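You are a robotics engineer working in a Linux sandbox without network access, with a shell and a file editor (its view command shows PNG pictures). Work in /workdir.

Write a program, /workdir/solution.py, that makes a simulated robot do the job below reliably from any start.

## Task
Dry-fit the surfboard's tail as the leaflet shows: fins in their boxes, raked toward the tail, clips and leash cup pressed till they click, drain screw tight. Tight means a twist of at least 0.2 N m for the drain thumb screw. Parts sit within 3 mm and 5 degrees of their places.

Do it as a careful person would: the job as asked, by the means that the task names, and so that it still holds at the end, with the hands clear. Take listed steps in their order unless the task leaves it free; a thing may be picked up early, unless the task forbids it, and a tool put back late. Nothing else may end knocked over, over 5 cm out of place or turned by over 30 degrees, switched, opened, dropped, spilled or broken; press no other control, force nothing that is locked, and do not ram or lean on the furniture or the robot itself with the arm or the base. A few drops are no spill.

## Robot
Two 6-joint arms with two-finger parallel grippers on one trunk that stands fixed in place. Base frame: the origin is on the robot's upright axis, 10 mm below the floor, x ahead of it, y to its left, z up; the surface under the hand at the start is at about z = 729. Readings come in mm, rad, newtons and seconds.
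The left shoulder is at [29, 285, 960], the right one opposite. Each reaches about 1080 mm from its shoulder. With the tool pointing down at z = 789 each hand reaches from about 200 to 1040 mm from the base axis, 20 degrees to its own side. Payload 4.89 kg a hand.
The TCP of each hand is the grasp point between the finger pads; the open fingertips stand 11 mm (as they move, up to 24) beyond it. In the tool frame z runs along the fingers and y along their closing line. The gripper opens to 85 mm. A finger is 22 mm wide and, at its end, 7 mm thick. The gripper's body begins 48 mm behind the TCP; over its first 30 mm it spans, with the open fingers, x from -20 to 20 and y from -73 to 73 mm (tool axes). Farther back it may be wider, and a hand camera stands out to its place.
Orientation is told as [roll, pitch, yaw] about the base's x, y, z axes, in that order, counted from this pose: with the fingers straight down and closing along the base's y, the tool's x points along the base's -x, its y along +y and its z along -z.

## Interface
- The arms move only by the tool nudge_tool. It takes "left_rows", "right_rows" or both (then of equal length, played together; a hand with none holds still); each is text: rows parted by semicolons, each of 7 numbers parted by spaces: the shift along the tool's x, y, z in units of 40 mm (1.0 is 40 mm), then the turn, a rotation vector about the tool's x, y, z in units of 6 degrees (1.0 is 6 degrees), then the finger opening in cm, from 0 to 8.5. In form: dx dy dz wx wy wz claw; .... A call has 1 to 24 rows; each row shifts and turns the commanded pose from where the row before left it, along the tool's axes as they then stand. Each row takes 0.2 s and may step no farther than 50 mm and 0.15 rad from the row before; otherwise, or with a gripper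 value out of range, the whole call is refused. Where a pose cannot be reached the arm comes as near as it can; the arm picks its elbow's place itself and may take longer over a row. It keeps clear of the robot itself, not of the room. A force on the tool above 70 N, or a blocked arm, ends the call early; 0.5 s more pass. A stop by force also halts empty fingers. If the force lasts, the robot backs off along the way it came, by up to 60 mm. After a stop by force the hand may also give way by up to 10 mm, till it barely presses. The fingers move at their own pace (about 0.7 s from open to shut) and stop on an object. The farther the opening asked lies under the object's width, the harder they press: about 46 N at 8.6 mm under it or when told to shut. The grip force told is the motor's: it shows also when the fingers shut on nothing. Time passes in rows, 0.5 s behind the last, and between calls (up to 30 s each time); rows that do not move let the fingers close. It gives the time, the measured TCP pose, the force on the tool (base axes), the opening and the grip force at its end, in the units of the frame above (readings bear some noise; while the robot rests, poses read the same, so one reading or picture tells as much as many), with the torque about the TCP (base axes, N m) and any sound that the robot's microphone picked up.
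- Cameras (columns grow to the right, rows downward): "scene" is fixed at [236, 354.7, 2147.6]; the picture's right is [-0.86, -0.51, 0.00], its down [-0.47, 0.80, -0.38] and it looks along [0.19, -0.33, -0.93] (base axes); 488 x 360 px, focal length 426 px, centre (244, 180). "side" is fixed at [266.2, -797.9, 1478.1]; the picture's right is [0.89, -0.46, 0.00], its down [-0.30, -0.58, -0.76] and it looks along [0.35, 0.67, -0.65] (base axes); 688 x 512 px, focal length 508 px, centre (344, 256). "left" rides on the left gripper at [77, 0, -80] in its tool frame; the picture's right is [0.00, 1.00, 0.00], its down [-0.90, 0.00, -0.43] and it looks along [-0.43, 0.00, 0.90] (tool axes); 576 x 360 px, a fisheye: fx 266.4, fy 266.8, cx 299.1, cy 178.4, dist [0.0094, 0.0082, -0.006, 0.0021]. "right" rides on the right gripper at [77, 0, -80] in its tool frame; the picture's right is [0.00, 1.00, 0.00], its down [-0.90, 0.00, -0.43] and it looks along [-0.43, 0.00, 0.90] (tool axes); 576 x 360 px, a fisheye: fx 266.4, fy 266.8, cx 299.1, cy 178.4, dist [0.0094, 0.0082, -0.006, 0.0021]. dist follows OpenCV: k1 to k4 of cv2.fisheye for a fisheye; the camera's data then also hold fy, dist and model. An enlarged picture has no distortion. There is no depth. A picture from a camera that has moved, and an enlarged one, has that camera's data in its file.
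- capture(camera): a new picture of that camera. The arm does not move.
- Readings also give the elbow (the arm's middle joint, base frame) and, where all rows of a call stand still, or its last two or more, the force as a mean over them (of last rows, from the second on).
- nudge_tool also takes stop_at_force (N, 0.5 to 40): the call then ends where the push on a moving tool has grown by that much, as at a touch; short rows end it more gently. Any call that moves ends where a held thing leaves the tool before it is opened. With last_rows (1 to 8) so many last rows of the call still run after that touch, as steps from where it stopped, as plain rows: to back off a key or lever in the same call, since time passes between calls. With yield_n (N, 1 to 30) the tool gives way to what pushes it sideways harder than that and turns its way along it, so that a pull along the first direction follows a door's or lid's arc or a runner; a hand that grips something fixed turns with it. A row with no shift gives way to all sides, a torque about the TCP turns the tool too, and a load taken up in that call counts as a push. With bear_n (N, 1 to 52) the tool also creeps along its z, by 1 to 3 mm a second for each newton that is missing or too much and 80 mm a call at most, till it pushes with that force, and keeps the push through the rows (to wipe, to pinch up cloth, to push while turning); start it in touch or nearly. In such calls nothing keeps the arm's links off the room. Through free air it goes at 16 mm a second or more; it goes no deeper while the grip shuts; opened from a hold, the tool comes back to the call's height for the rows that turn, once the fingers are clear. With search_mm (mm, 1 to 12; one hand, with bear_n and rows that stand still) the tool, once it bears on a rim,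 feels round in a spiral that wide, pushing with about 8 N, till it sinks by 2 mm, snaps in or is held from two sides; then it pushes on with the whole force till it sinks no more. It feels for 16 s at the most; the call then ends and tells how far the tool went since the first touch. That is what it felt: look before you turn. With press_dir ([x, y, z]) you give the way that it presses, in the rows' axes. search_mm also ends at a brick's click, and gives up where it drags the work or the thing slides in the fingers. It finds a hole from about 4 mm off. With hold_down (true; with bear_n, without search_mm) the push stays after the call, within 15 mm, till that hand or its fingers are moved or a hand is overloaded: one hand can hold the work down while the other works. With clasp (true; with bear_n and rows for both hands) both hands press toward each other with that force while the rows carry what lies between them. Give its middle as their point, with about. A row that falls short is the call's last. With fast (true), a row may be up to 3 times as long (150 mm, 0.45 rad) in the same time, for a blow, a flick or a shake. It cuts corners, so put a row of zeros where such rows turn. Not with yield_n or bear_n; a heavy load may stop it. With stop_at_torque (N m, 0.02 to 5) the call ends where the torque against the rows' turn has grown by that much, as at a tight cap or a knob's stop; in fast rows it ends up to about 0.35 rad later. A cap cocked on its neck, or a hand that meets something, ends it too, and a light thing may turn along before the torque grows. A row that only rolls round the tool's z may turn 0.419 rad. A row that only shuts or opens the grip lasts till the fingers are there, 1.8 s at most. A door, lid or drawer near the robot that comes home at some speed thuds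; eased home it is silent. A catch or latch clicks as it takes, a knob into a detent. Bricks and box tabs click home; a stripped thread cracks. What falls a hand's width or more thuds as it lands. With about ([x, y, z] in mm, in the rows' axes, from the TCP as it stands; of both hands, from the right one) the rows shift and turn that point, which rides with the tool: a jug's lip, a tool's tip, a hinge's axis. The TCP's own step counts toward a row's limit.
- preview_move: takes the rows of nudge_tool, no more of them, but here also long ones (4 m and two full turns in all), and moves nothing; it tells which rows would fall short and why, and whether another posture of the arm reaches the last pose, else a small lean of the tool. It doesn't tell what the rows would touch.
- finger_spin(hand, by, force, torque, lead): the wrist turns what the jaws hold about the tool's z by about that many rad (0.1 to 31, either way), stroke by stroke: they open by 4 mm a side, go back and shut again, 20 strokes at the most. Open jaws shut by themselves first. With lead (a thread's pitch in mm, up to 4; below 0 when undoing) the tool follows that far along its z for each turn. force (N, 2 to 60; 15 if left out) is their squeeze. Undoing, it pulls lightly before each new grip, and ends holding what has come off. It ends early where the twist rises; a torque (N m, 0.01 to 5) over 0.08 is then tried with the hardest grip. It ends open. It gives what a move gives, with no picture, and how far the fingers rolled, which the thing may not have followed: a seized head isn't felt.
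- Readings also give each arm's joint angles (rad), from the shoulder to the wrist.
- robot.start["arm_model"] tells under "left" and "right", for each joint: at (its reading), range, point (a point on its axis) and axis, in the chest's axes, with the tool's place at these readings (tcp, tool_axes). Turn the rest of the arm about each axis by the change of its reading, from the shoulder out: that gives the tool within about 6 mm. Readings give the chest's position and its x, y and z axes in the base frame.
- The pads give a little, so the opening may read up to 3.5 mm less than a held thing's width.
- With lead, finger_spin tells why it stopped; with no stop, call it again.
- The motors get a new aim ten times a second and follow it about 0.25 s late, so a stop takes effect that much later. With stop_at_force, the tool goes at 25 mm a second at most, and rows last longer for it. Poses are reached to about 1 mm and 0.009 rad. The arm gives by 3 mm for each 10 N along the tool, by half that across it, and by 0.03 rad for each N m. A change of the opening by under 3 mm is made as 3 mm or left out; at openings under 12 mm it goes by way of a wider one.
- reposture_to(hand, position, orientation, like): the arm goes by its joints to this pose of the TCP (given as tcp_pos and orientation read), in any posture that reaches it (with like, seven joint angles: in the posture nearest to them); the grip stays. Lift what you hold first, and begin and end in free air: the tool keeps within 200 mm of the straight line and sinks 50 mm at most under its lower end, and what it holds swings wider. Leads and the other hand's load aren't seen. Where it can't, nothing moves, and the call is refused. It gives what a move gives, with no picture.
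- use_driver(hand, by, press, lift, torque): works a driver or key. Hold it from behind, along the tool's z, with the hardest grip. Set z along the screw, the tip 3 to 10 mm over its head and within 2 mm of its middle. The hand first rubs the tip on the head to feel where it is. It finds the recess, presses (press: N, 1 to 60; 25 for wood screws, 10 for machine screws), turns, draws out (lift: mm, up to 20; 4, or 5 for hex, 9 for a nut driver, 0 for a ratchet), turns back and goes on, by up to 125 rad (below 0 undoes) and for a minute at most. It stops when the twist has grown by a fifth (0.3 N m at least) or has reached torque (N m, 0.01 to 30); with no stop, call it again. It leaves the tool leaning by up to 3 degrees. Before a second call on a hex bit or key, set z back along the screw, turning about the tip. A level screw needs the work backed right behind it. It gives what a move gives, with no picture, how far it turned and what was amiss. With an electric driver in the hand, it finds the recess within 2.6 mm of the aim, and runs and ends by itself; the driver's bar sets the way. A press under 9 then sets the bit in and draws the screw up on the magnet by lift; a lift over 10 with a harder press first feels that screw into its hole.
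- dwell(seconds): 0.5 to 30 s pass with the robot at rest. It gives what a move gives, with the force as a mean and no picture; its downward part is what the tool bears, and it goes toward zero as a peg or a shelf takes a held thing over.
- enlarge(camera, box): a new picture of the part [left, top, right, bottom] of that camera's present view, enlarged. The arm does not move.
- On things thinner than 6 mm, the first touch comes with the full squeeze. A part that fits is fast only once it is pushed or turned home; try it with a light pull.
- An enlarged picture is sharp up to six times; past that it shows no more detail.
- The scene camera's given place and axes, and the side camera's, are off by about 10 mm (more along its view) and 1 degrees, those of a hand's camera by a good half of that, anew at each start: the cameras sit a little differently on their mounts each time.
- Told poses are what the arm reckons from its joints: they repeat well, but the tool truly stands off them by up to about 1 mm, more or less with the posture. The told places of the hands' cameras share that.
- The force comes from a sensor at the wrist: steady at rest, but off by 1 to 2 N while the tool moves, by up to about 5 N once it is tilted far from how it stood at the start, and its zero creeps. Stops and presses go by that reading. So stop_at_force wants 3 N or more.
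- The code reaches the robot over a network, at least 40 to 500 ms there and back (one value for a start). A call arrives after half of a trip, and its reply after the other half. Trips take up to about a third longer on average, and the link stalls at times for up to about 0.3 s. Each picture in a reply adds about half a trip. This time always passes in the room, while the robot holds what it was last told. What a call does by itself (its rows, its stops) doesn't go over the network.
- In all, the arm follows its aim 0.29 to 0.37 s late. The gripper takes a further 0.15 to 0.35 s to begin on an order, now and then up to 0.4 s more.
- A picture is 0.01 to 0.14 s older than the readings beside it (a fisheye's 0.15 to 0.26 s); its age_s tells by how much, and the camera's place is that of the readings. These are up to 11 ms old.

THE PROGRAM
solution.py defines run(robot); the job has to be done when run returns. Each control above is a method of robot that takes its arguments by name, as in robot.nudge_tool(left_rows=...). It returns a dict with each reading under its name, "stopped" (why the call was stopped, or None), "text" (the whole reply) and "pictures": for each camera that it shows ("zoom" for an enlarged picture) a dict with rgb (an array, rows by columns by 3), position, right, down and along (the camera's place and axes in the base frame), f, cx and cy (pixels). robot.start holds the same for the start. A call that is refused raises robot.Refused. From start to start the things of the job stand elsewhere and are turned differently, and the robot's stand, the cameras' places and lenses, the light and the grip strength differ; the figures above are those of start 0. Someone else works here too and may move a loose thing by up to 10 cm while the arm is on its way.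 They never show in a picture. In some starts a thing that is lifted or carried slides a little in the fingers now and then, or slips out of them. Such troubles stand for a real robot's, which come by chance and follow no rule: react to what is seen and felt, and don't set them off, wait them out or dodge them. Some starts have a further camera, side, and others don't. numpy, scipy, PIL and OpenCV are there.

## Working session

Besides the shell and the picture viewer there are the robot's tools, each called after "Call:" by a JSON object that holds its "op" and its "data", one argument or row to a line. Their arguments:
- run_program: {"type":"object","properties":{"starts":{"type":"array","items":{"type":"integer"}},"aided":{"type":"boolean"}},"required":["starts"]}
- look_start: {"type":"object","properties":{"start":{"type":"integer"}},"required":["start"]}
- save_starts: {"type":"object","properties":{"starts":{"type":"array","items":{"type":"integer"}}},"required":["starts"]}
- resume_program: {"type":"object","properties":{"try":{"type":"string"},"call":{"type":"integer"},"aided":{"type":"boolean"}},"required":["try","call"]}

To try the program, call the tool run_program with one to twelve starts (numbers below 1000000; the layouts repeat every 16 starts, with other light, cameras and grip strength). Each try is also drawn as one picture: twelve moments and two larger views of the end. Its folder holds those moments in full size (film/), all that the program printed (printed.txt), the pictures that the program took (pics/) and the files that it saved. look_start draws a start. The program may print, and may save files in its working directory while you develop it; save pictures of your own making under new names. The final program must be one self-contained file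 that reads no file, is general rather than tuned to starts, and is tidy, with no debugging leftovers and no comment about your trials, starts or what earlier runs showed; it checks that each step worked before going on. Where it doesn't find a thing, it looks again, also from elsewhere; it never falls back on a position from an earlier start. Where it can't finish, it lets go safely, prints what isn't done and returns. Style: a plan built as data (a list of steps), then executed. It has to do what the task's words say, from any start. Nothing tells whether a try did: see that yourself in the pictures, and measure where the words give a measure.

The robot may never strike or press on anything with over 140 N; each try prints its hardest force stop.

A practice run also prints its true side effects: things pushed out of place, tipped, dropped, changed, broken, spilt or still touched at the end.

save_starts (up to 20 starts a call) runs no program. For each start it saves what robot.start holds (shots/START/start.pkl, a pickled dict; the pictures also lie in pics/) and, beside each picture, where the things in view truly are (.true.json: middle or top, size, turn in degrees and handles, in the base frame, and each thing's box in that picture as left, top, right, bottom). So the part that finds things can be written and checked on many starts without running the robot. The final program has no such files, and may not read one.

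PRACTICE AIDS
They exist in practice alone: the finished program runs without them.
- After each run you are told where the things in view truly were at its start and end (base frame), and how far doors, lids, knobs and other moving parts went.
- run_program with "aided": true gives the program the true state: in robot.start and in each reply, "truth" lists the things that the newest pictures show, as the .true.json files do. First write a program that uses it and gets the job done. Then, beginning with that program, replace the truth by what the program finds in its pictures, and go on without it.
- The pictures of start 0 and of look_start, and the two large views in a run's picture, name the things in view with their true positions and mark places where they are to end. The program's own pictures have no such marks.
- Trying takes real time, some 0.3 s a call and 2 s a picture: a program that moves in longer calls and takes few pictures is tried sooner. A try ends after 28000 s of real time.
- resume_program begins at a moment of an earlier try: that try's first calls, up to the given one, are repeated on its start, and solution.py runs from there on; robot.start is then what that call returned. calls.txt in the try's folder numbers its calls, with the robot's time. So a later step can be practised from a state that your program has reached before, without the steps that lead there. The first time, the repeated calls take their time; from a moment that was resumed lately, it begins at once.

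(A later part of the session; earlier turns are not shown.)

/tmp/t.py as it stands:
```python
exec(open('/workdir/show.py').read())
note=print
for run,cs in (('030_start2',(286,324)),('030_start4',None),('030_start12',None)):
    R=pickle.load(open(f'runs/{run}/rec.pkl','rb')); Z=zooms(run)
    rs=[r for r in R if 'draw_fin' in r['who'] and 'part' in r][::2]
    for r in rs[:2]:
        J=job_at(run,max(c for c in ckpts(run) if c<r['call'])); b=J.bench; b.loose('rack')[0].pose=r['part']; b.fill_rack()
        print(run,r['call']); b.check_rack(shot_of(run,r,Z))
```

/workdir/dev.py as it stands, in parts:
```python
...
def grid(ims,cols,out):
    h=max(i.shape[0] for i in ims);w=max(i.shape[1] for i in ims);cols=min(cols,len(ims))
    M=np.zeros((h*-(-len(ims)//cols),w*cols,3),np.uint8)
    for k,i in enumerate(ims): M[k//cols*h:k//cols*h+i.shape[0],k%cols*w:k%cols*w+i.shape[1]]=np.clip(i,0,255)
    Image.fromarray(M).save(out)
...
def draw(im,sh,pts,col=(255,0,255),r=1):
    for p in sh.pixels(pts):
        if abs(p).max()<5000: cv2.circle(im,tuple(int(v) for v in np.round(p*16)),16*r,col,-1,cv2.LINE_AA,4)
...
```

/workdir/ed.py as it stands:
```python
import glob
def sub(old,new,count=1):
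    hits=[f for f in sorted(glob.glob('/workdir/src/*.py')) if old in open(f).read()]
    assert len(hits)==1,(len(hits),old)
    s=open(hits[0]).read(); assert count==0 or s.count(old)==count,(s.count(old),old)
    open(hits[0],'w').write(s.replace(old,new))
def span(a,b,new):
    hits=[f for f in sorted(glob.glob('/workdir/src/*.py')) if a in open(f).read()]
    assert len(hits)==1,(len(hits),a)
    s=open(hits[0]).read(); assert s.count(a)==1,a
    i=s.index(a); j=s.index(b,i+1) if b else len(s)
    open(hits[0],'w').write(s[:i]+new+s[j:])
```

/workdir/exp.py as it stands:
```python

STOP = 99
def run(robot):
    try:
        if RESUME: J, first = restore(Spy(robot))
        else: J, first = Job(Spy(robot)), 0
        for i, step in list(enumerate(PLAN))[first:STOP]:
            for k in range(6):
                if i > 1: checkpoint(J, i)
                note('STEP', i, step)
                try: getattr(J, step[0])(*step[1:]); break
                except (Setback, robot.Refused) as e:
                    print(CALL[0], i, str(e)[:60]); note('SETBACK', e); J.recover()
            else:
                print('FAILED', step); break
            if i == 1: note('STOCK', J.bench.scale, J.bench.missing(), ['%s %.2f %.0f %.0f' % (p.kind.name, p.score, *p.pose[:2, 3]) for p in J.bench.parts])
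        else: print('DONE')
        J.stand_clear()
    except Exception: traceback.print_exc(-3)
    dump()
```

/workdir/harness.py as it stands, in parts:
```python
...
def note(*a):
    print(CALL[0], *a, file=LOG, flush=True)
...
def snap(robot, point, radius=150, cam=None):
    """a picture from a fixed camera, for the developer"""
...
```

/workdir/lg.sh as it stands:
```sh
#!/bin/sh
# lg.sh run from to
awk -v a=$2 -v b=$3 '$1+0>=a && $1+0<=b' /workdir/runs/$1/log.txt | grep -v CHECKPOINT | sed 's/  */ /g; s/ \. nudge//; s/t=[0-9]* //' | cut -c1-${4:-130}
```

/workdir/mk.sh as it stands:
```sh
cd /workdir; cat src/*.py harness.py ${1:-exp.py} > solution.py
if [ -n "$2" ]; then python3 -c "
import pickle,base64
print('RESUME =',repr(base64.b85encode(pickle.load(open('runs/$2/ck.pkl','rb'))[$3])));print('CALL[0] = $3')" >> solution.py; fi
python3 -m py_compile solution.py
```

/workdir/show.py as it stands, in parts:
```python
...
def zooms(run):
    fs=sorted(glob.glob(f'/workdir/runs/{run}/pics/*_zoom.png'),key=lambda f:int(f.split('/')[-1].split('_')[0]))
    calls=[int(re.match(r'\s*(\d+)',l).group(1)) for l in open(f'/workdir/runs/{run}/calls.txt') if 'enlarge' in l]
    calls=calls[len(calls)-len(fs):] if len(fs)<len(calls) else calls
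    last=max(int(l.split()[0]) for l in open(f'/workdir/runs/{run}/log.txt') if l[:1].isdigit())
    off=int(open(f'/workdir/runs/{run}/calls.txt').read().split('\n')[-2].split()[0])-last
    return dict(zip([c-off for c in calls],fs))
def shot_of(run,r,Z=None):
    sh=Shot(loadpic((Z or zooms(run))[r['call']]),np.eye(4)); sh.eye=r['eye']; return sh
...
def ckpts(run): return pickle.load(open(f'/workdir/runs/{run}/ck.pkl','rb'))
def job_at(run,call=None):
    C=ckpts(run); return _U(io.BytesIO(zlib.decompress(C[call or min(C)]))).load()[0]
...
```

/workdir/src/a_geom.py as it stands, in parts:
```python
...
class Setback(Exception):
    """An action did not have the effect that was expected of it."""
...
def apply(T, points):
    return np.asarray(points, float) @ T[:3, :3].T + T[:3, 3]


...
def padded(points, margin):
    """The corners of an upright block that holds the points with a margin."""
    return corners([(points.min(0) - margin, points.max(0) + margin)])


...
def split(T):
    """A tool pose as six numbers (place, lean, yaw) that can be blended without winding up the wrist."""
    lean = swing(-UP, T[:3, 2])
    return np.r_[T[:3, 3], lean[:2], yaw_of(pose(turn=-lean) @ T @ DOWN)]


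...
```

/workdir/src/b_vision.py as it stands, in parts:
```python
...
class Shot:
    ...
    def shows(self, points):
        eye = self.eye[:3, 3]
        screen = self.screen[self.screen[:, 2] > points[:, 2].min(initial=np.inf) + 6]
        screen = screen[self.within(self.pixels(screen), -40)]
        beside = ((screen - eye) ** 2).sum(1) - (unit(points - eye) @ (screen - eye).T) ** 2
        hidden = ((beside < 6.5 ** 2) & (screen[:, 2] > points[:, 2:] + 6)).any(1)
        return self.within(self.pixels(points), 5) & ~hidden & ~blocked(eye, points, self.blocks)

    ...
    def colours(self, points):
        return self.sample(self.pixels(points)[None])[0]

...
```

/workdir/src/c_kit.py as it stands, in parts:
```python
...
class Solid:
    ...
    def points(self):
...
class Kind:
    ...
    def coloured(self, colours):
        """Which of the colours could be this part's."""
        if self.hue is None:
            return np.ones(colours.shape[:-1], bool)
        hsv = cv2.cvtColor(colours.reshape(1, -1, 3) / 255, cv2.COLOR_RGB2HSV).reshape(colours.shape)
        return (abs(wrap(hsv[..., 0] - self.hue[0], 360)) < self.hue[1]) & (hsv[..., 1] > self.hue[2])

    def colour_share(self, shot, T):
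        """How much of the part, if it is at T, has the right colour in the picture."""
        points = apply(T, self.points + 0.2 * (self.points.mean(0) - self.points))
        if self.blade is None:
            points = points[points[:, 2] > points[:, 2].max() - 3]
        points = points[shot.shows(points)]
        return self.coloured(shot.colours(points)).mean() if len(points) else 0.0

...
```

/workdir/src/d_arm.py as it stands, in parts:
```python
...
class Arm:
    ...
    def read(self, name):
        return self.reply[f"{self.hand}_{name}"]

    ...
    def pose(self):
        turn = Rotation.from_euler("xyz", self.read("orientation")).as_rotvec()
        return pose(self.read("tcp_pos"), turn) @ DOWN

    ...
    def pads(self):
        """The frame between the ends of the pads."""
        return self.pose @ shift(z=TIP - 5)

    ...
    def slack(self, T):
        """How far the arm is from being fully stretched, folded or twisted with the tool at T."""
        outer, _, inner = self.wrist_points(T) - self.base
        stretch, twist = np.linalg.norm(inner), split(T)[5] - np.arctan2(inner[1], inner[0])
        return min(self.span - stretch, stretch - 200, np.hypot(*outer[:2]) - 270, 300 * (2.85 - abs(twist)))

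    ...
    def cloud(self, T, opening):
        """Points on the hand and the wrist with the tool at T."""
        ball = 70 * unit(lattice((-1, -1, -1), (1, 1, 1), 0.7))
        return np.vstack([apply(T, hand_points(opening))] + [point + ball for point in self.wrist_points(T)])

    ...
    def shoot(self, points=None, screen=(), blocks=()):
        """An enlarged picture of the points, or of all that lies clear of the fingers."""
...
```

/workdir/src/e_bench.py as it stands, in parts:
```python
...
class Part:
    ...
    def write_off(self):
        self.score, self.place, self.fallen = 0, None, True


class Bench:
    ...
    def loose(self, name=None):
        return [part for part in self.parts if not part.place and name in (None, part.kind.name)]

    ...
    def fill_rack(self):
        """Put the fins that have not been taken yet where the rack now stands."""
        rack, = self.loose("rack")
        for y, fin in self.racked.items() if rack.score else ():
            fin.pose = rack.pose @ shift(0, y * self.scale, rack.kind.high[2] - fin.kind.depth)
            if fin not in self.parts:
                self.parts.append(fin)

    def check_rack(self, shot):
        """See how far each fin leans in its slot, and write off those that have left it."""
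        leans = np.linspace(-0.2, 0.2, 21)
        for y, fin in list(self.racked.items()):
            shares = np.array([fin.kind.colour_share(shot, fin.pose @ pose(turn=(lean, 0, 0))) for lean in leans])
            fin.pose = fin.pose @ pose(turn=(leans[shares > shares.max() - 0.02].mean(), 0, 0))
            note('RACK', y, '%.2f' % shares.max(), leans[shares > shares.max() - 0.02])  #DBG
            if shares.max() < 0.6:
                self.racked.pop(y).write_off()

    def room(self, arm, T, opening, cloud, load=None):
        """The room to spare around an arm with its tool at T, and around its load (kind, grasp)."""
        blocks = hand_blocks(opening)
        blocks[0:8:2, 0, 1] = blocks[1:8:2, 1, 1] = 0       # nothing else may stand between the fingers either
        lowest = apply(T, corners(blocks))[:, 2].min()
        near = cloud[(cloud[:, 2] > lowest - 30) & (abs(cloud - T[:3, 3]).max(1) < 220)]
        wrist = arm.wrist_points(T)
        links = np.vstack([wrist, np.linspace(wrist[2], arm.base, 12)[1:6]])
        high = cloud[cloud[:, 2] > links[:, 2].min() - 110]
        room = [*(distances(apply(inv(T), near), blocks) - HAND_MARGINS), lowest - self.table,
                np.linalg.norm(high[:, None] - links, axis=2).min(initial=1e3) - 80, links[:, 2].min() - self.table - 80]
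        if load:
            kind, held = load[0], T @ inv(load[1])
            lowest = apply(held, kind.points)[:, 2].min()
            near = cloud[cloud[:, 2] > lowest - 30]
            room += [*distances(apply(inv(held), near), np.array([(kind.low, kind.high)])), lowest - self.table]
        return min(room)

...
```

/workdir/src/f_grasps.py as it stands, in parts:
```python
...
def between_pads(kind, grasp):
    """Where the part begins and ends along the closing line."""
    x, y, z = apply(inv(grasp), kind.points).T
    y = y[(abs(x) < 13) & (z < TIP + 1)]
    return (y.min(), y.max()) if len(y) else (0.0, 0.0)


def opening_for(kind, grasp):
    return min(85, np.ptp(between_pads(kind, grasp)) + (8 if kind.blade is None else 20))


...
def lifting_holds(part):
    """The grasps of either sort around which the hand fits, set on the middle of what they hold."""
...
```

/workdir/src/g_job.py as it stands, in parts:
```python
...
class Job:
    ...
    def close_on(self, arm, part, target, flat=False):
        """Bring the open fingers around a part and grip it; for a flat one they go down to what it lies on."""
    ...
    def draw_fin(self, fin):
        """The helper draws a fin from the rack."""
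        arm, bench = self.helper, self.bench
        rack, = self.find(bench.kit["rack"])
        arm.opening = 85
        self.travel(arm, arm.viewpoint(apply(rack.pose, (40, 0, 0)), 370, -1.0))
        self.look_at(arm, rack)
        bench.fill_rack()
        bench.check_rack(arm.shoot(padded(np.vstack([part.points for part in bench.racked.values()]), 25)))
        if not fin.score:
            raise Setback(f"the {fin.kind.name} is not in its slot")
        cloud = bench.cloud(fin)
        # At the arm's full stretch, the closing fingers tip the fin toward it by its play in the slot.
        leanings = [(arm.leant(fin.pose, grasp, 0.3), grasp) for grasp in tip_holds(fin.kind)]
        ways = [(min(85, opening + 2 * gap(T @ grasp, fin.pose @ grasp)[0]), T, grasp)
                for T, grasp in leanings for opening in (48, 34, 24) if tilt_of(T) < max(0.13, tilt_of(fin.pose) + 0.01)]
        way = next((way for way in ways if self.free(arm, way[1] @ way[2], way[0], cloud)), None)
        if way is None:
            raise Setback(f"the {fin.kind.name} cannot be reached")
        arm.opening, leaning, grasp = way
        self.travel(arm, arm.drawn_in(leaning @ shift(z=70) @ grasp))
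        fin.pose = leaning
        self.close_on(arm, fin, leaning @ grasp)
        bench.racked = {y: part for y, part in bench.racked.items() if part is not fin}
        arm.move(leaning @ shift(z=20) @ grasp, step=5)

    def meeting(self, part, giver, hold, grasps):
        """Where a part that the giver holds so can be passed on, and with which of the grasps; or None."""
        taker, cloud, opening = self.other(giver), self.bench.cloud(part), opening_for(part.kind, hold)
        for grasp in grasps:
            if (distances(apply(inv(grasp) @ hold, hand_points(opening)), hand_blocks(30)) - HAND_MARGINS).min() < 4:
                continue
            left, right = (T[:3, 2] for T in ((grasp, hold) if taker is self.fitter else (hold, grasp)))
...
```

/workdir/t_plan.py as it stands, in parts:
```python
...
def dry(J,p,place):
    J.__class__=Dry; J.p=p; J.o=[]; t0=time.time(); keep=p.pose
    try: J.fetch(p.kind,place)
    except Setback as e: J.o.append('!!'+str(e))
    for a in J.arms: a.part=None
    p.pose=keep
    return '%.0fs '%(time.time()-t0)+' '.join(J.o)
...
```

```bash
cd /workdir && cat > t_x.py <<'EOF'
exec(open('/workdir/show.py').read())
ims=[]
for run in sys.argv[1:]:
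    R=pickle.load(open(f'runs/{run}/rec.pkl','rb')); Z=zooms(run)
    rs=[r for r in R if 'look_at' in r['who'] and 'draw_fin' in r['who'] and 'part' in r]
    r=rs[0]; C=ckpts(run); J=job_at(run,max(c for c in C if c<r['call'])); b=J.bench
    sh=shot_of(run,r,Z); sh.blocks=r['blocks']
    rack,=b.loose('rack'); rack.pose=r['part']; b.fill_rack()
    im=sh.image.astype(np.uint8).copy()
    for y,f in b.racked.items():
        pts=apply(f.pose,f.kind.points+0.2*(f.kind.points.mean(0)-f.kind.points)); v=sh.shows(pts)
        c=sh.colours(pts[v]); hsv=cv2.cvtColor(c[None]/255,cv2.COLOR_RGB2HSV)[0]
        if f.kind.name=='large fin': print(run,y,v.mean(),np.percentile(hsv,[10,50,90],axis=0).T.round(2).tolist())
        ok=f.kind.coloured(c); draw(im,sh,pts[v][~ok][::3],(255,0,255))
    ims.append(cv2.resize(im,(560,560),interpolation=cv2.INTER_AREA))
grid(ims,3,'v/m.png')
EOF
python3 t_x.py 030_start3 030_start4 030_start2
```

```text
030_start3 0 1.0 [[76.84, 174.85, 180.18], [0.17, 0.44, 0.53], [0.23, 0.29, 0.35]]
030_start3 -52 1.0 [[53.19, 138.32, 183.53], [0.15, 0.24, 0.59], [0.14, 0.2, 0.22]]
030_start4 0 1.0 [[114.77, 168.83, 174.9], [0.17, 0.44, 0.52], [0.31, 0.39, 0.44]]
030_start4 -52 1.0 [[62.7, 135.53, 176.93], [0.15, 0.23, 0.54], [0.19, 0.27, 0.29]]
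030_start2 0 1.0 [[67.19, 130.25, 184.84], [0.21, 0.28, 0.59], [0.22, 0.32, 0.36]]
030_start2 -52 1.0 [[132.91, 168.75, 186.56], [0.21, 0.36, 0.75], [0.18, 0.26, 0.32]]
```

View /workdir/v/m.png

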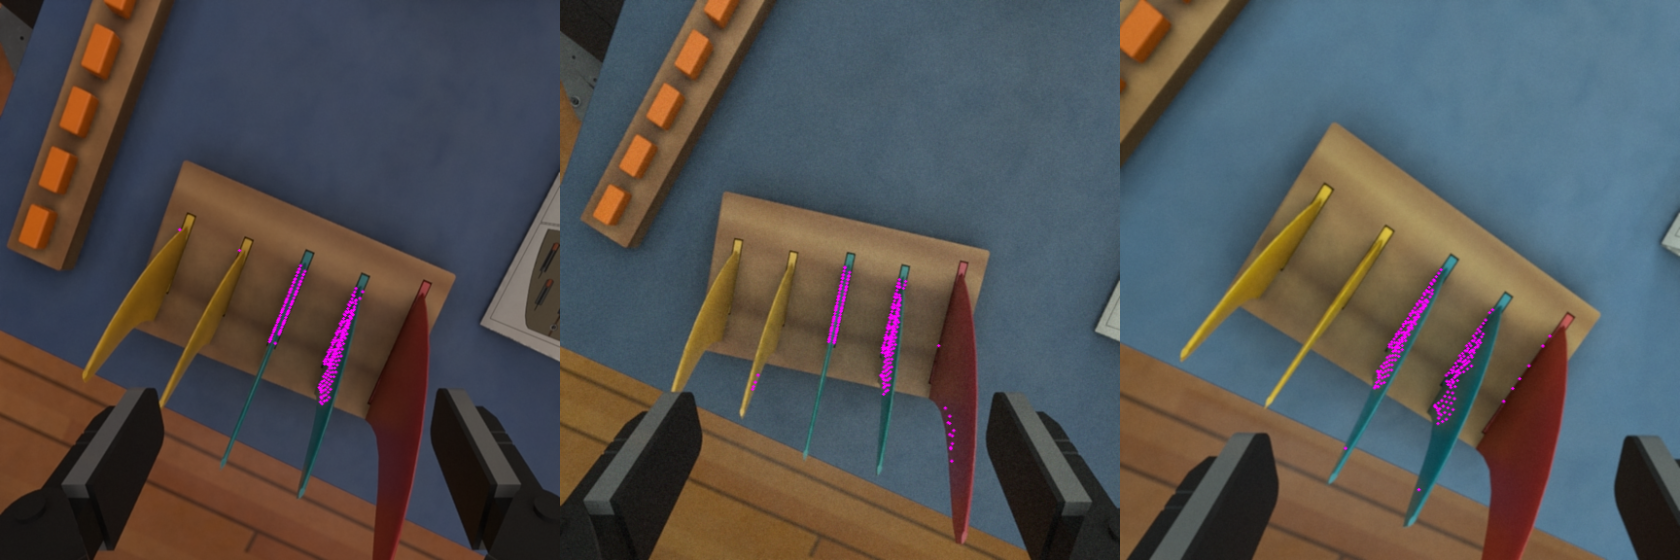

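```bash
cd /workdir && cat > /tmp/e.py <<'EOF'
exec(open('/workdir/ed.py').read())
span('    def check_rack(self, shot):','    def room(','''    def note_leans(self, shot):
        """See how far each fin leans in its slot."""
        leans = np.linspace(-0.2, 0.2, 21)
        for fin in self.racked.values():
            shares = np.array([fin.kind.colour_share(shot, fin.pose @ pose(turn=(lean, 0, 0))) for lean in leans])
            fin.pose = fin.pose @ pose(turn=(leans[shares > shares.max() - 0.02].mean(), 0, 0))
            note('RACK', '%.2f' % shares.max(), leans[shares > shares.max() - 0.02])  #DBG

    def unrack(self, fin):
        self.racked = {y: other for y, other in self.racked.items() if other is not fin}

''')
sub('''        bench.check_rack(arm.shoot(padded(np.vstack([part.points for part in bench.racked.values()]), 25)))
        if not fin.score:
            raise Setback(f"the {fin.kind.name} is not in its slot")
''','''        bench.note_leans(arm.shoot(padded(np.vstack([part.points for part in bench.racked.values()]), 25)))
''')
sub('''        self.close_on(arm, fin, leaning @ grasp)
        bench.racked = {y: part for y, part in bench.racked.items() if part is not fin}
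''','''        try:
            self.close_on(arm, fin, leaning @ grasp)
        except Setback:
            if fin.fallen:          # missed twice: it is no longer in its slot
                bench.unrack(fin)
                fin.write_off()
            fin.fallen = True
            raise
        bench.unrack(fin)
''')
EOF
python3 /tmp/e.py && sh mk.sh && grep -n CHECKPOINT runs/030_start10/log.txt | tail -12; tail -5 runs/030_start10/printed.txt; sh lg.sh 030_start10 490 530
```

```text
283:250 CHECKPOINT 8
318:277 CHECKPOINT 9
324:279 CHECKPOINT 9
396:359 CHECKPOINT 10
446:401 CHECKPOINT 11
490:437 CHECKPOINT 12
540:479 CHECKPOINT 13
569:501 CHECKPOINT 13
577:507 CHECKPOINT 13
580:507 CHECKPOINT 13
583:507 CHECKPOINT 13
586:507 CHECKPOINT 13
507 13 the small fin cannot be taken where it lies
507 13 the small fin cannot be taken where it lies
507 13 the small fin cannot be taken where it lies
507 13 the small fin cannot be taken where it lies
FAILED ('fit', 'small fin', 'rear right', 'inspect')
490 l stop=6 [ 700.8 -152.2 821.9] F [0.6 0.7 0.4] w 30.4 
491 l stop=6 [ 701.3 -153.1 819.7] F [1.1 0.4 0.2] w 30.4 
492 l [ 700.5 -153.3 819.7] F [-1.1 0.6 0.6] w 6.3 
493 r [ 700.2 -227.5 849.4] F [-0.1 -0.3 -0.4] w 19.9 
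494 r [ 699.7 -288.5 884.3] F [-0.3 0.1 -0.6] w 19.9 
495 r [ 632.4 -216.4 964.3] F [ 1.2 -0.9 -1.1] w 85.0 
496 r [ 625.1 -209.2 934. ] F [ 1.2 -1.1 -0.5] w 85.0 
497 GAUGE 0.82 [-0.44 1.60 3.14 | -5 -15 13]
497 > insert rear right
498 r [ 400.3 -679.3 1120.1] F [ 0.3 -0.2 -0.4] w 85.0 
499 l [774.6 139.3 885.5] F [1.1 0.5 0.5] w 0.0 the held thing left the tool {'heard': 'thud'}
499 SETBACK the left arm was held up: stopped in row 17 (left hand): the held thing left the tool; the commanded pose is now the m
500 l [774.8 139.1 885.5] F [0.9 0.1 0. ] w 0.0 
501 l [774.8 139.1 885.5] F [ 0.8 0.3 -0.4] w 16.1 
501 STEP 13 ('fit', 'small fin', 'rear right', 'inspect')
501 > seek small fin [775.04 142.74 828.66 | 4 5 1414]
502 l [795.4 123. 991. ] F [ 0.1 0.1 -0.4] w 85.0 
504 l [829.9 229.8 923.1] F [-0.1 -0.2 -0.4] w 85.0 
506 l [756.5 136.7 941.9] F [0.5 0.3 0.2] w 85.0 
507 SEEK small fin 0.77 [793.88 233.53 803.12 | -888 -1673 1627] ['0.89', '0.27', '0.25', '0.24', '0.23', '0.21', '0.13', '0.08', 
507 SETBACK the small fin cannot be taken where it lies
507 STEP 13 ('fit', 'small fin', 'rear right', 'inspect')
507 SETBACK the small fin cannot be taken where it lies
507 STEP 13 ('fit', 'small fin', 'rear right', 'inspect')
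507 SETBACK the small fin cannot be taken where it lies
507 STEP 13 ('fit', 'small fin', 'rear right', 'inspect')
507 SETBACK the small fin cannot be taken where it lies
507 STEP 13 ('fit', 'small fin', 'rear right', 'inspect')
507 SETBACK the small fin cannot be taken where it lies
508 l [ 398.9 677.6 1122. ] F [ 0.5 0.2 -0.3] w 85.0 
509 l [ 399.5 680.5 1120. ] F [ 0.4 -0.2 0.1] w 85.0 
```

```bash
cd /workdir && cat t_plan.py; python3 show.py 030_start10 503 505 507
```

```text
exec(open('/workdir/show.py').read())
import time
note=lambda *a:None
class Dry(Job):
    def travel(self,arm,T,alone=True): arm.aim=T
    def find(self,kind): return [self.p]
    def gauge(self): pass
    def pick(self,arm,part,grasp,opening):
        arm.part,arm.grasp=part,grasp; v=split(part.pose@grasp); self.o.append('pick%s(l%.2f r%.2f y%.1f)'%(arm.hand[0],np.hypot(*v[3:5]),(part.pose@grasp)[2,1],v[5]))
    def hand_over(self,giver,T,grasp):
        t=self.other(giver); t.part,t.grasp,giver.part=giver.part,grasp,None
        a,b=split(T@giver.grasp),split(T@grasp); self.o.append('pass(l%.2f y%.1f/l%.2f y%.1f)'%(np.hypot(*a[3:5]),a[5],np.hypot(*b[3:5]),b[5]))
    def let_go(self,arm):
        p=arm.part; p.pose=shift(z=-25)@arm.aim@inv(arm.grasp); arm.part=None; self.o.append('down(%d %.0f %.0f)'%(stance(p.kind,arm.grasp)[0],*p.middle[:2]))
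Arm.feel=lambda *a,**k:0; Arm.move=lambda *a,**k:0
def dry(J,p,place):
    J.__class__=Dry; J.p=p; J.o=[]; t0=time.time(); keep=p.pose
    try: J.fetch(p.kind,place)
    except Setback as e: J.o.append('!!'+str(e))
    for a in J.arms: a.part=None
    p.pose=keep
    return '%.0fs '%(time.time()-t0)+' '.join(J.o)
if __name__=='__main__' and 't_plan' in sys.argv[0]:
  run=sys.argv[1]; J=renew(job_at(run)); b=J.bench; b.note_table(); print(len(b.spots)); done=set(); rng=np.random.default_rng(0)
  for _,name,place,fin in PLAN[2:]:
    p=b.loose(name)[0]; k=p.kind
    if name not in done:
        done.add(name); b.racked={y:f for y,f in b.racked.items() if f is not p}
        for i,face in enumerate(k.faces):
            t=cKDTree(b.cloud(p)[:,:2]); spot=b.spots[t.query(b.spots[:,:2])[0].argmax()]
            p.pose=upright(spot,rng.uniform(0,6.3))@k.resting(face); print(name,i,dry(J,p,place))
    p.pose=b.seat(k,place)[0]@shift(z=-k.depth); p.place=place
```

View /workdir/v/m.png

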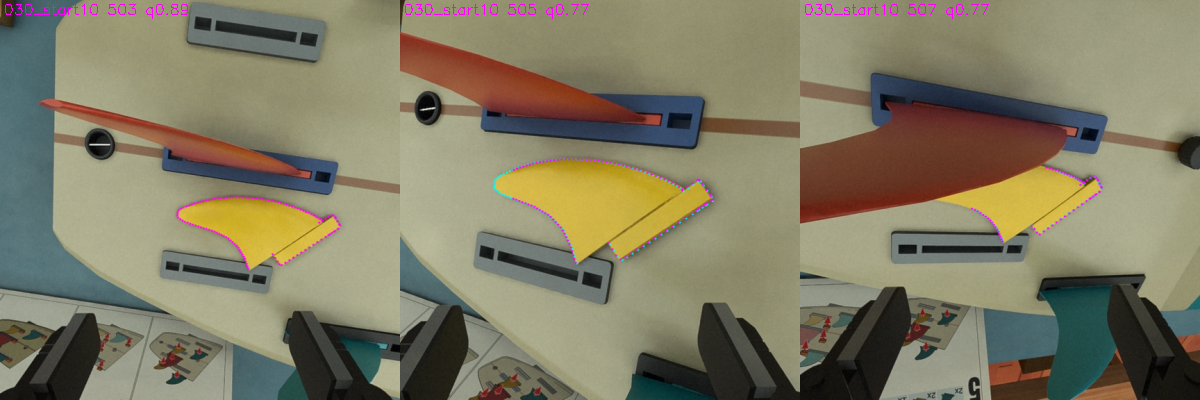

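```bash
cd /workdir && cat > t_x.py <<'EOF'
import sys; sys.argv=['x']
exec(open('/workdir/t_plan.py').read())
J=job_at('030_start10',507); b=J.bench
p=[q for q in b.loose('small fin') if q.fallen][0]; cloud=b.cloud(p)
t0=time.time()
H=list(lifting_holds(p)); print(len(H),time.time()-t0)
for g,f in H:
    T=p.pose@g; o=opening_for(p.kind,g); r=[b.room(a,T,o-4,cloud) for a in J.arms]
    if max(r)>-4: print('%.1f'%f,'w%.0f'%np.ptp(between_pads(p.kind,g)),split(T),np.array(r),np.array([a.slack(T) for a in J.arms]))
print(dry(J,p,'rear right'))
EOF
python3 t_x.py
```

```text
70 0.040013790130615234
2.0 w15 [765.16 260.7  823.3    0.01  -0.04  -0.96] [-0.22 -0.22] [206.36 -52.07]
7.1 w15 [767.43 257.36 824.87   0.15   0.06  -0.96] [0.56 0.56] [170.36 -45.66]
7.1 w15 [762.79 264.02 824.75  -0.13  -0.13  -0.97] [-0.13 -0.13] [240.35 -60.33]
12.5 w15 [769.78 253.93 825.73   0.29   0.16  -0.96] [0.69 0.69] [131.5  -40.75]
12.5 w15 [760.37 267.43 825.5   -0.28  -0.24  -0.97] [-0.21 -0.21] [273.65 -70.44]
17.6 w15 [771.9  250.9  825.76   0.43   0.26  -0.95] [0.47 0.47] [ 94.72 -38.07]
17.6 w15 [758.26 270.47 825.42  -0.42  -0.33  -0.97] [-0.08 -0.08] [301.23 -81.02]
2.0 w15 [765.16 260.7  823.3    0.01  -0.04   2.18] [-0.22 -0.22] [189.42 -52.07]
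7.1 w15 [762.79 264.02 824.75  -0.13  -0.13   2.18] [-0.13 -0.13] [206.35 -60.33]
7.1 w15 [767.43 257.36 824.87   0.15   0.06   2.18] [0.56 0.56] [170.36 -45.66]
12.5 w15 [760.37 267.43 825.5   -0.28  -0.24   2.17] [-0.21 -0.21] [225.31 -70.44]
12.5 w15 [769.78 253.93 825.73   0.29   0.16   2.19] [0.69 0.69] [131.5  -40.75]
17.6 w15 [758.26 270.47 825.42  -0.42  -0.33   2.17] [-0.08 -0.08] [243.55 -81.02]
17.6 w15 [771.9  250.9  825.76   0.43   0.26   2.19] [0.47 0.47] [ 94.72 -38.07]
3.0 w72 [792.28 232.78 824.07   0.01  -0.04  -2.53] [9.01 9.01] [117.85 -83.18]
8.1 w72 [788.89 230.45 825.44   0.11  -0.18  -2.53] [9.8 9.8] [130.33 -82.59]
8.1 w72 [795.55 235.09 825.73  -0.09   0.1   -2.53] [5. 5.] [ 106.37 -100.53]
13.5 w72 [785.45 228.06 826.1    0.21  -0.32  -2.53] [ -0.27 -10.36] [144.26 -81.9 ]
8.1 w72 [795.55 235.09 825.73  -0.09   0.1    0.61] [10.44 10.44] [ 140.45 -100.53]
13.5 w72 [798.94 237.47 826.68  -0.19   0.25   0.61] [11.1 11.1] [ 104.19 -151.87]
18.6 w72 [801.97 239.58 826.78  -0.29   0.39   0.6 ] [4.72 4.72] [  69.25 -199.63]
19.6 w21 [759.81 101.53 824.07   0.53   0.02  -1.45] [-2.19 -2.19] [ 87.43 113.67]
19.6 w21 [759.81 101.53 824.07   0.53   0.02   1.69] [-2.19 -2.19] [ 87.43 113.67]
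2s pickl(l0.04 r0.04 y-1.0) pass(l0.59 y-1.0/l0.98 y-0.0) pass(l1.05 y-1.6/l0.22 y-1.6)
```

```bash
cd /workdir && cat >> harness.py <<'EOF'
def snap_after(*names, radius=150):
    def wrap_(name):
        f = getattr(Job, name)
        def g(self, *a, **k):
            arm = next((x for x in a if isinstance(x, Arm)), self.fitter)
            try: return f(self, *a, **k)
            finally: snap(self.robot, arm.pads[:3, 3], radius)
        g.__name__ = name; setattr(Job, name, g)
    for n in names: wrap_(n)
EOF
cat exp.py > /tmp/t.py; cat >> /tmp/t.py <<'EOF'
STOP = 14
snap_after('close_on', 'pick', 'hand_over', 'set_down', 'gauge')
EOF
sh mk.sh /tmp/t.py 030_start10 507
```

```text
(no output)
```

Call:
{"op": "resume_program", "data": {
  "try": "030_start10",
  "call": 507
}}

```text
start 10: the program ran to its end; ended at 1451 s after 52 calls; force stops 0; side effects: none; picture: runs/032_start10/film.png
truly, at the start (base frame, mm): long fin box middle [721.0, -88.0, 727.0], turned -95.0 degrees; keel fin middle [756.0, -442.0, 814.0], turned 68.0 degrees; short fin box middle [583.0, -153.0, 727.0], turned -100.0 degrees; small side fin middle [554.0, -363.0, 784.0], turned 68.0 degrees; short fin box middle [826.0, -186.0, 727.0], turned -96.0 degrees; small side fin middle [605.0, -383.0, 784.0], turned 68.0 degrees; medium fin box middle [770.0, -163.0, 727.0], turned -95.0 degrees; large side fin middle [655.0, -404.0, 794.0], turned 68.0 degrees; medium fin box middle [647.0, -160.0, 727.0], turned -106.0 degrees; large side fin middle [705.0, -424.0, 794.0], turned 68.0 degrees; drain collar middle [483.0, -5.0, 727.0], turned -93.0 degrees; lock clip middle [456.0, -384.0, 737.0], turned -103.0 degrees; lock clip middle [467.0,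 -333.0, 737.0], turned -103.0 degrees; lock clip middle [479.0, -282.0, 737.0], turned -103.0 degrees; lock clip middle [490.0, -231.0, 737.0], turned -103.0 degrees; lock clip middle [502.0, -180.0, 737.0], turned -103.0 degrees
truly, at the end (base frame, mm): long fin box middle [712.0, 168.0, 790.0], turned -99.0 degrees; keel fin middle [708.0, 139.0, 874.0], turned 81.0 degrees; short fin box middle [597.0, 171.0, 790.0], turned -99.0 degrees; small side fin middle [554.0, -363.0, 784.0], turned 68.0 degrees; short fin box middle [823.0, 135.0, 790.0], turned 81.0 degrees; small side fin middle [818.0, 106.0, 843.0], turned 81.0 degrees; medium fin box middle [905.0, 286.0, 790.0], turned -99.0 degrees; large side fin middle [560.0, 309.0, 854.0], turned 81.0 degrees; medium fin box middle [565.0, 339.0, 790.0], turned -99.0 degrees; large side fin middle [900.0, 255.0, 854.0], turned 81.0 degrees; drain collar middle [742.0, 353.0, 790.0], turned -76.0 degrees; lock clip middle [456.0, -384.0, 737.0], turned -103.0 degrees; lock clip middle [467.0, -333.0, 737.0], turned -103.0 degrees; lock clip middle [479.0, -282.0, 737.0], turned -103.0 degrees; lock clip middle [490.0, -231.0, 737.0], turned -103.0 degrees; lock clip middle [502.0, -180.0, 737.0], turned -103.0 degrees
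DONE
```

```bash
cd /workdir && sh lg.sh 032_start10 0 9999 140
```

```text
507 STEP 13 ('fit', 'small fin', 'rear right', 'inspect')
507 > pick left small fin [793.88 233.53 803.12 | -888 -1673 1627] [38.42 -21.00 7.29 | -1571 0 0] 34.5748272415285
508 l [764.6 259.8 883.9] F [ 0.2 -0.2 0.4] w 34.6 
509 l [764. 259.1 843.9] F [0.1 0.2 0.6] w 34.6 
510 l stop=4 [765. 259.6 821.9] F [0.3 0. 1.5] w 34.6 TOUCH 
511 l [765. 259.6 823.5] F [0.1 0.6 0. ] w 34.6 
512 l [765.1 259.6 823.5] F [0.1 0.7 0.2] w 14.3 
515 l [764.7 259.7 838.3] F [ 0.5 -0.2 -0.7] w 14.3 
516 > hand_over left [700.00 -150.00 885.26 | -1214 -1117 2095] [-78.08 0.00 84.29 | 2718 -0 1575]
517 l [ 673.6 -113.6 887.9] F [ 1.1 0.3 -0.3] w 14.3 
518 r [ 665.3 -301.6 990.6] F [-0.1 -0.7 -0.2] w 30.4 
519 r stop=6 [ 665.6 -242.2 949.5] F [ 0.1 -0.9 0. ] w 30.4 
520 r stop=6 [ 665.7 -240.2 948.7] F [ 0.1 -1. -0.6] w 30.4 
521 r [ 665.7 -240.5 948.4] F [ 0.4 -1.8 -0.5] w 3.8 
523 l [ 673.6 -113.1 888.2] F [ 0.6 0.9 -0.3] w 30.1 
524 l [673.6 -74.7 946.1] F [ 1.2 0.3 -0.6] w 30.1 
525 > hand_over right [700.00 -150.00 765.26 | 1 -1 1571] [-4.49 -0.00 53.79 | -3123 0 345]
526 l [ 402.1 680.4 1120.6] F [ 0.9 -0.5 0.3] w 30.1 
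527 l [ 400.1 679.9 1119.6] F [0.4 0.1 0.3] w 30.1 
528 r [ 700.4 -227.9 849.8] F [ 0.3 -0.6 -0.1] w 3.8 
529 l [678.4 -67.1 944.1] F [ 0.3 0.2 -0.2] w 30.1 
530 l [ 699.8 -138.8 892.7] F [0.9 0.4 0.4] w 30.1 
531 l stop=6 [ 700. -155. 822.5] F [0.4 0.4 0.6] w 30.1 
532 l stop=6 [ 699.8 -155. 819.3] F [0.6 0.4 0.5] w 30.1 
533 l [ 700.2 -155.6 819.3] F [ 0.2 -0.1 0.8] w 6.3 
535 r [ 700.2 -227.3 849.8] F [ 0.3 -0.9 -0.7] w 19.9 
536 r [ 700.2 -288.8 884.6] F [ 0. -0.1 -0.6] w 19.9 
538 r [ 632.4 -218.7 964.8] F [ 1.4 -1.4 -0.8] w 85.0 
539 r [ 625.5 -212.3 934.6] F [ 1.4 -1.1 -0.4] w 85.0 
540 GAUGE 0.83 [1.97 0.64 -1.56 | -9 -2 10]
541 > insert rear right
542 r [ 399.9 -679.7 1119.8] F [ 0.7 -0.3 -0.7] w 85.0 
543 l [774.3 134.8 878.4] F [0.6 0.5 0.4] w 6.3 
544 fit look_in_hand 0.95 [-0.12 -0.07 -0.13 | -0 0 1]
544 HAND 0.95 [-0.12 -0.07 -0.13 | -0 0 1]
545 fit <genexpr> 1.00 [0.80 0.20 -0.08 | 0 -0 -4]
545 fit <genexpr> 1.00 [0.81 -1.80 -0.07 | 0 -0 -4]
545 fit <genexpr> 0.52 [0.80 -1.05 -0.07 | 0 -0 -2]
545 fit <genexpr> 1.00 [-1.19 0.20 -0.06 | 0 -0 -4]
545 fit <genexpr> 1.00 [-1.18 -1.80 -0.06 | 0 -0 -4]
545 fit <genexpr> 0.52 [-1.18 -1.05 -0.05 | 0 -0 -2]
545 fit <genexpr> 1.00 [2.80 0.19 -0.09 | 0 -0 -4]
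545 fit <genexpr> 1.00 [2.80 -1.80 -0.08 | 0 -0 -4]
545 fit <genexpr> 0.52 [2.79 -1.06 -0.09 | 0 -0 -2]
546 l [821.4 128.3 872.3] F [ 0.1 0.6 -0.9] w 6.3 
547 l [821.2 127.8 857.3] F [ 0.8 0.2 -0.1] w 6.3 
548 l [821.5 129.3 858.7] F [ 1.1 0.7 -0.2] w 6.3 
549 l [821.3 128.6 857.9] F [ 0.3 0.4 -0.4] w 6.3 
550 l [821.2 129.1 858.9] F [ 0.4 0.7 -0.4] w 6.3 
551 l [821.6 129. 858.9] F [-0.1 0.4 -1. ] w 6.3 
552 l stop=10 [822. 129.2 841. ] F [-0.3 1.5 6.2] w 6.3 
552 SUNK 13.8 of 14.6
553 l [821.9 129.3 840.9] F [0.6 0.8 0.2] w 22.0 
554 l [822.3 127.8 911.9] F [0.2 0.1 0.1] w 22.0 
555 l [821.6 129.1 916.1] F [ 0.5 0.8 -0.6] w 22.0 
556 l [767.7 137.4 971.8] F [ 1.7 0.1 -0.3] w 85.0 
557 fit inspect 0.92 [-0.02 -0.05 -0.06 | 5 -4 -1]
558 l [ 399.3 680.6 1118.4] F [ 0.3 -0.1 0. ] w 85.0 
559 l [ 400.1 679.9 1120.3] F [ 0.6 0.1 -0.2] w 85.0 
```

View /workdir/runs/032_start10/snaps.png

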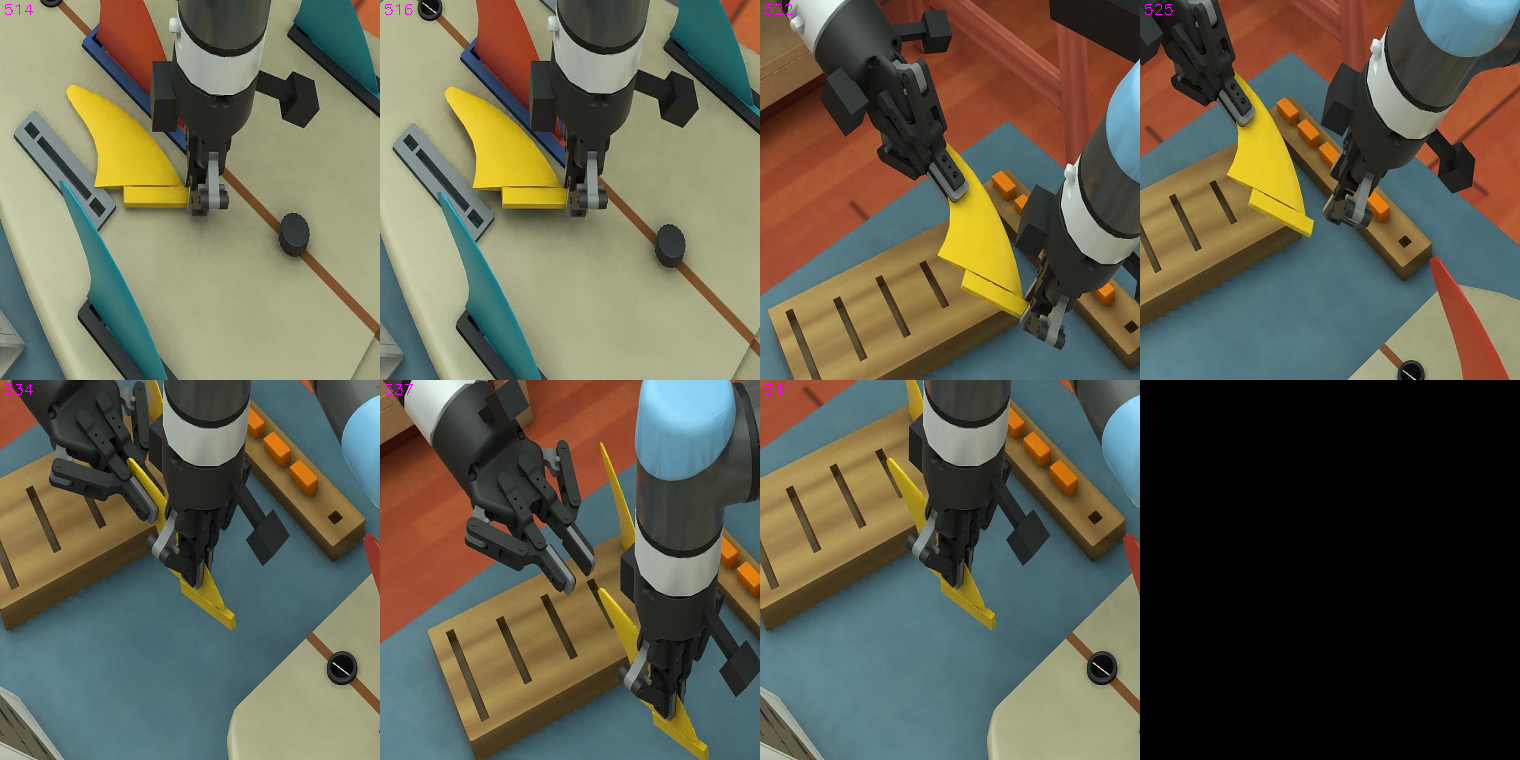

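```bash
cd /workdir && cp -r src bak/src_1130 && sh mk.sh
```

```text
(no output)
```

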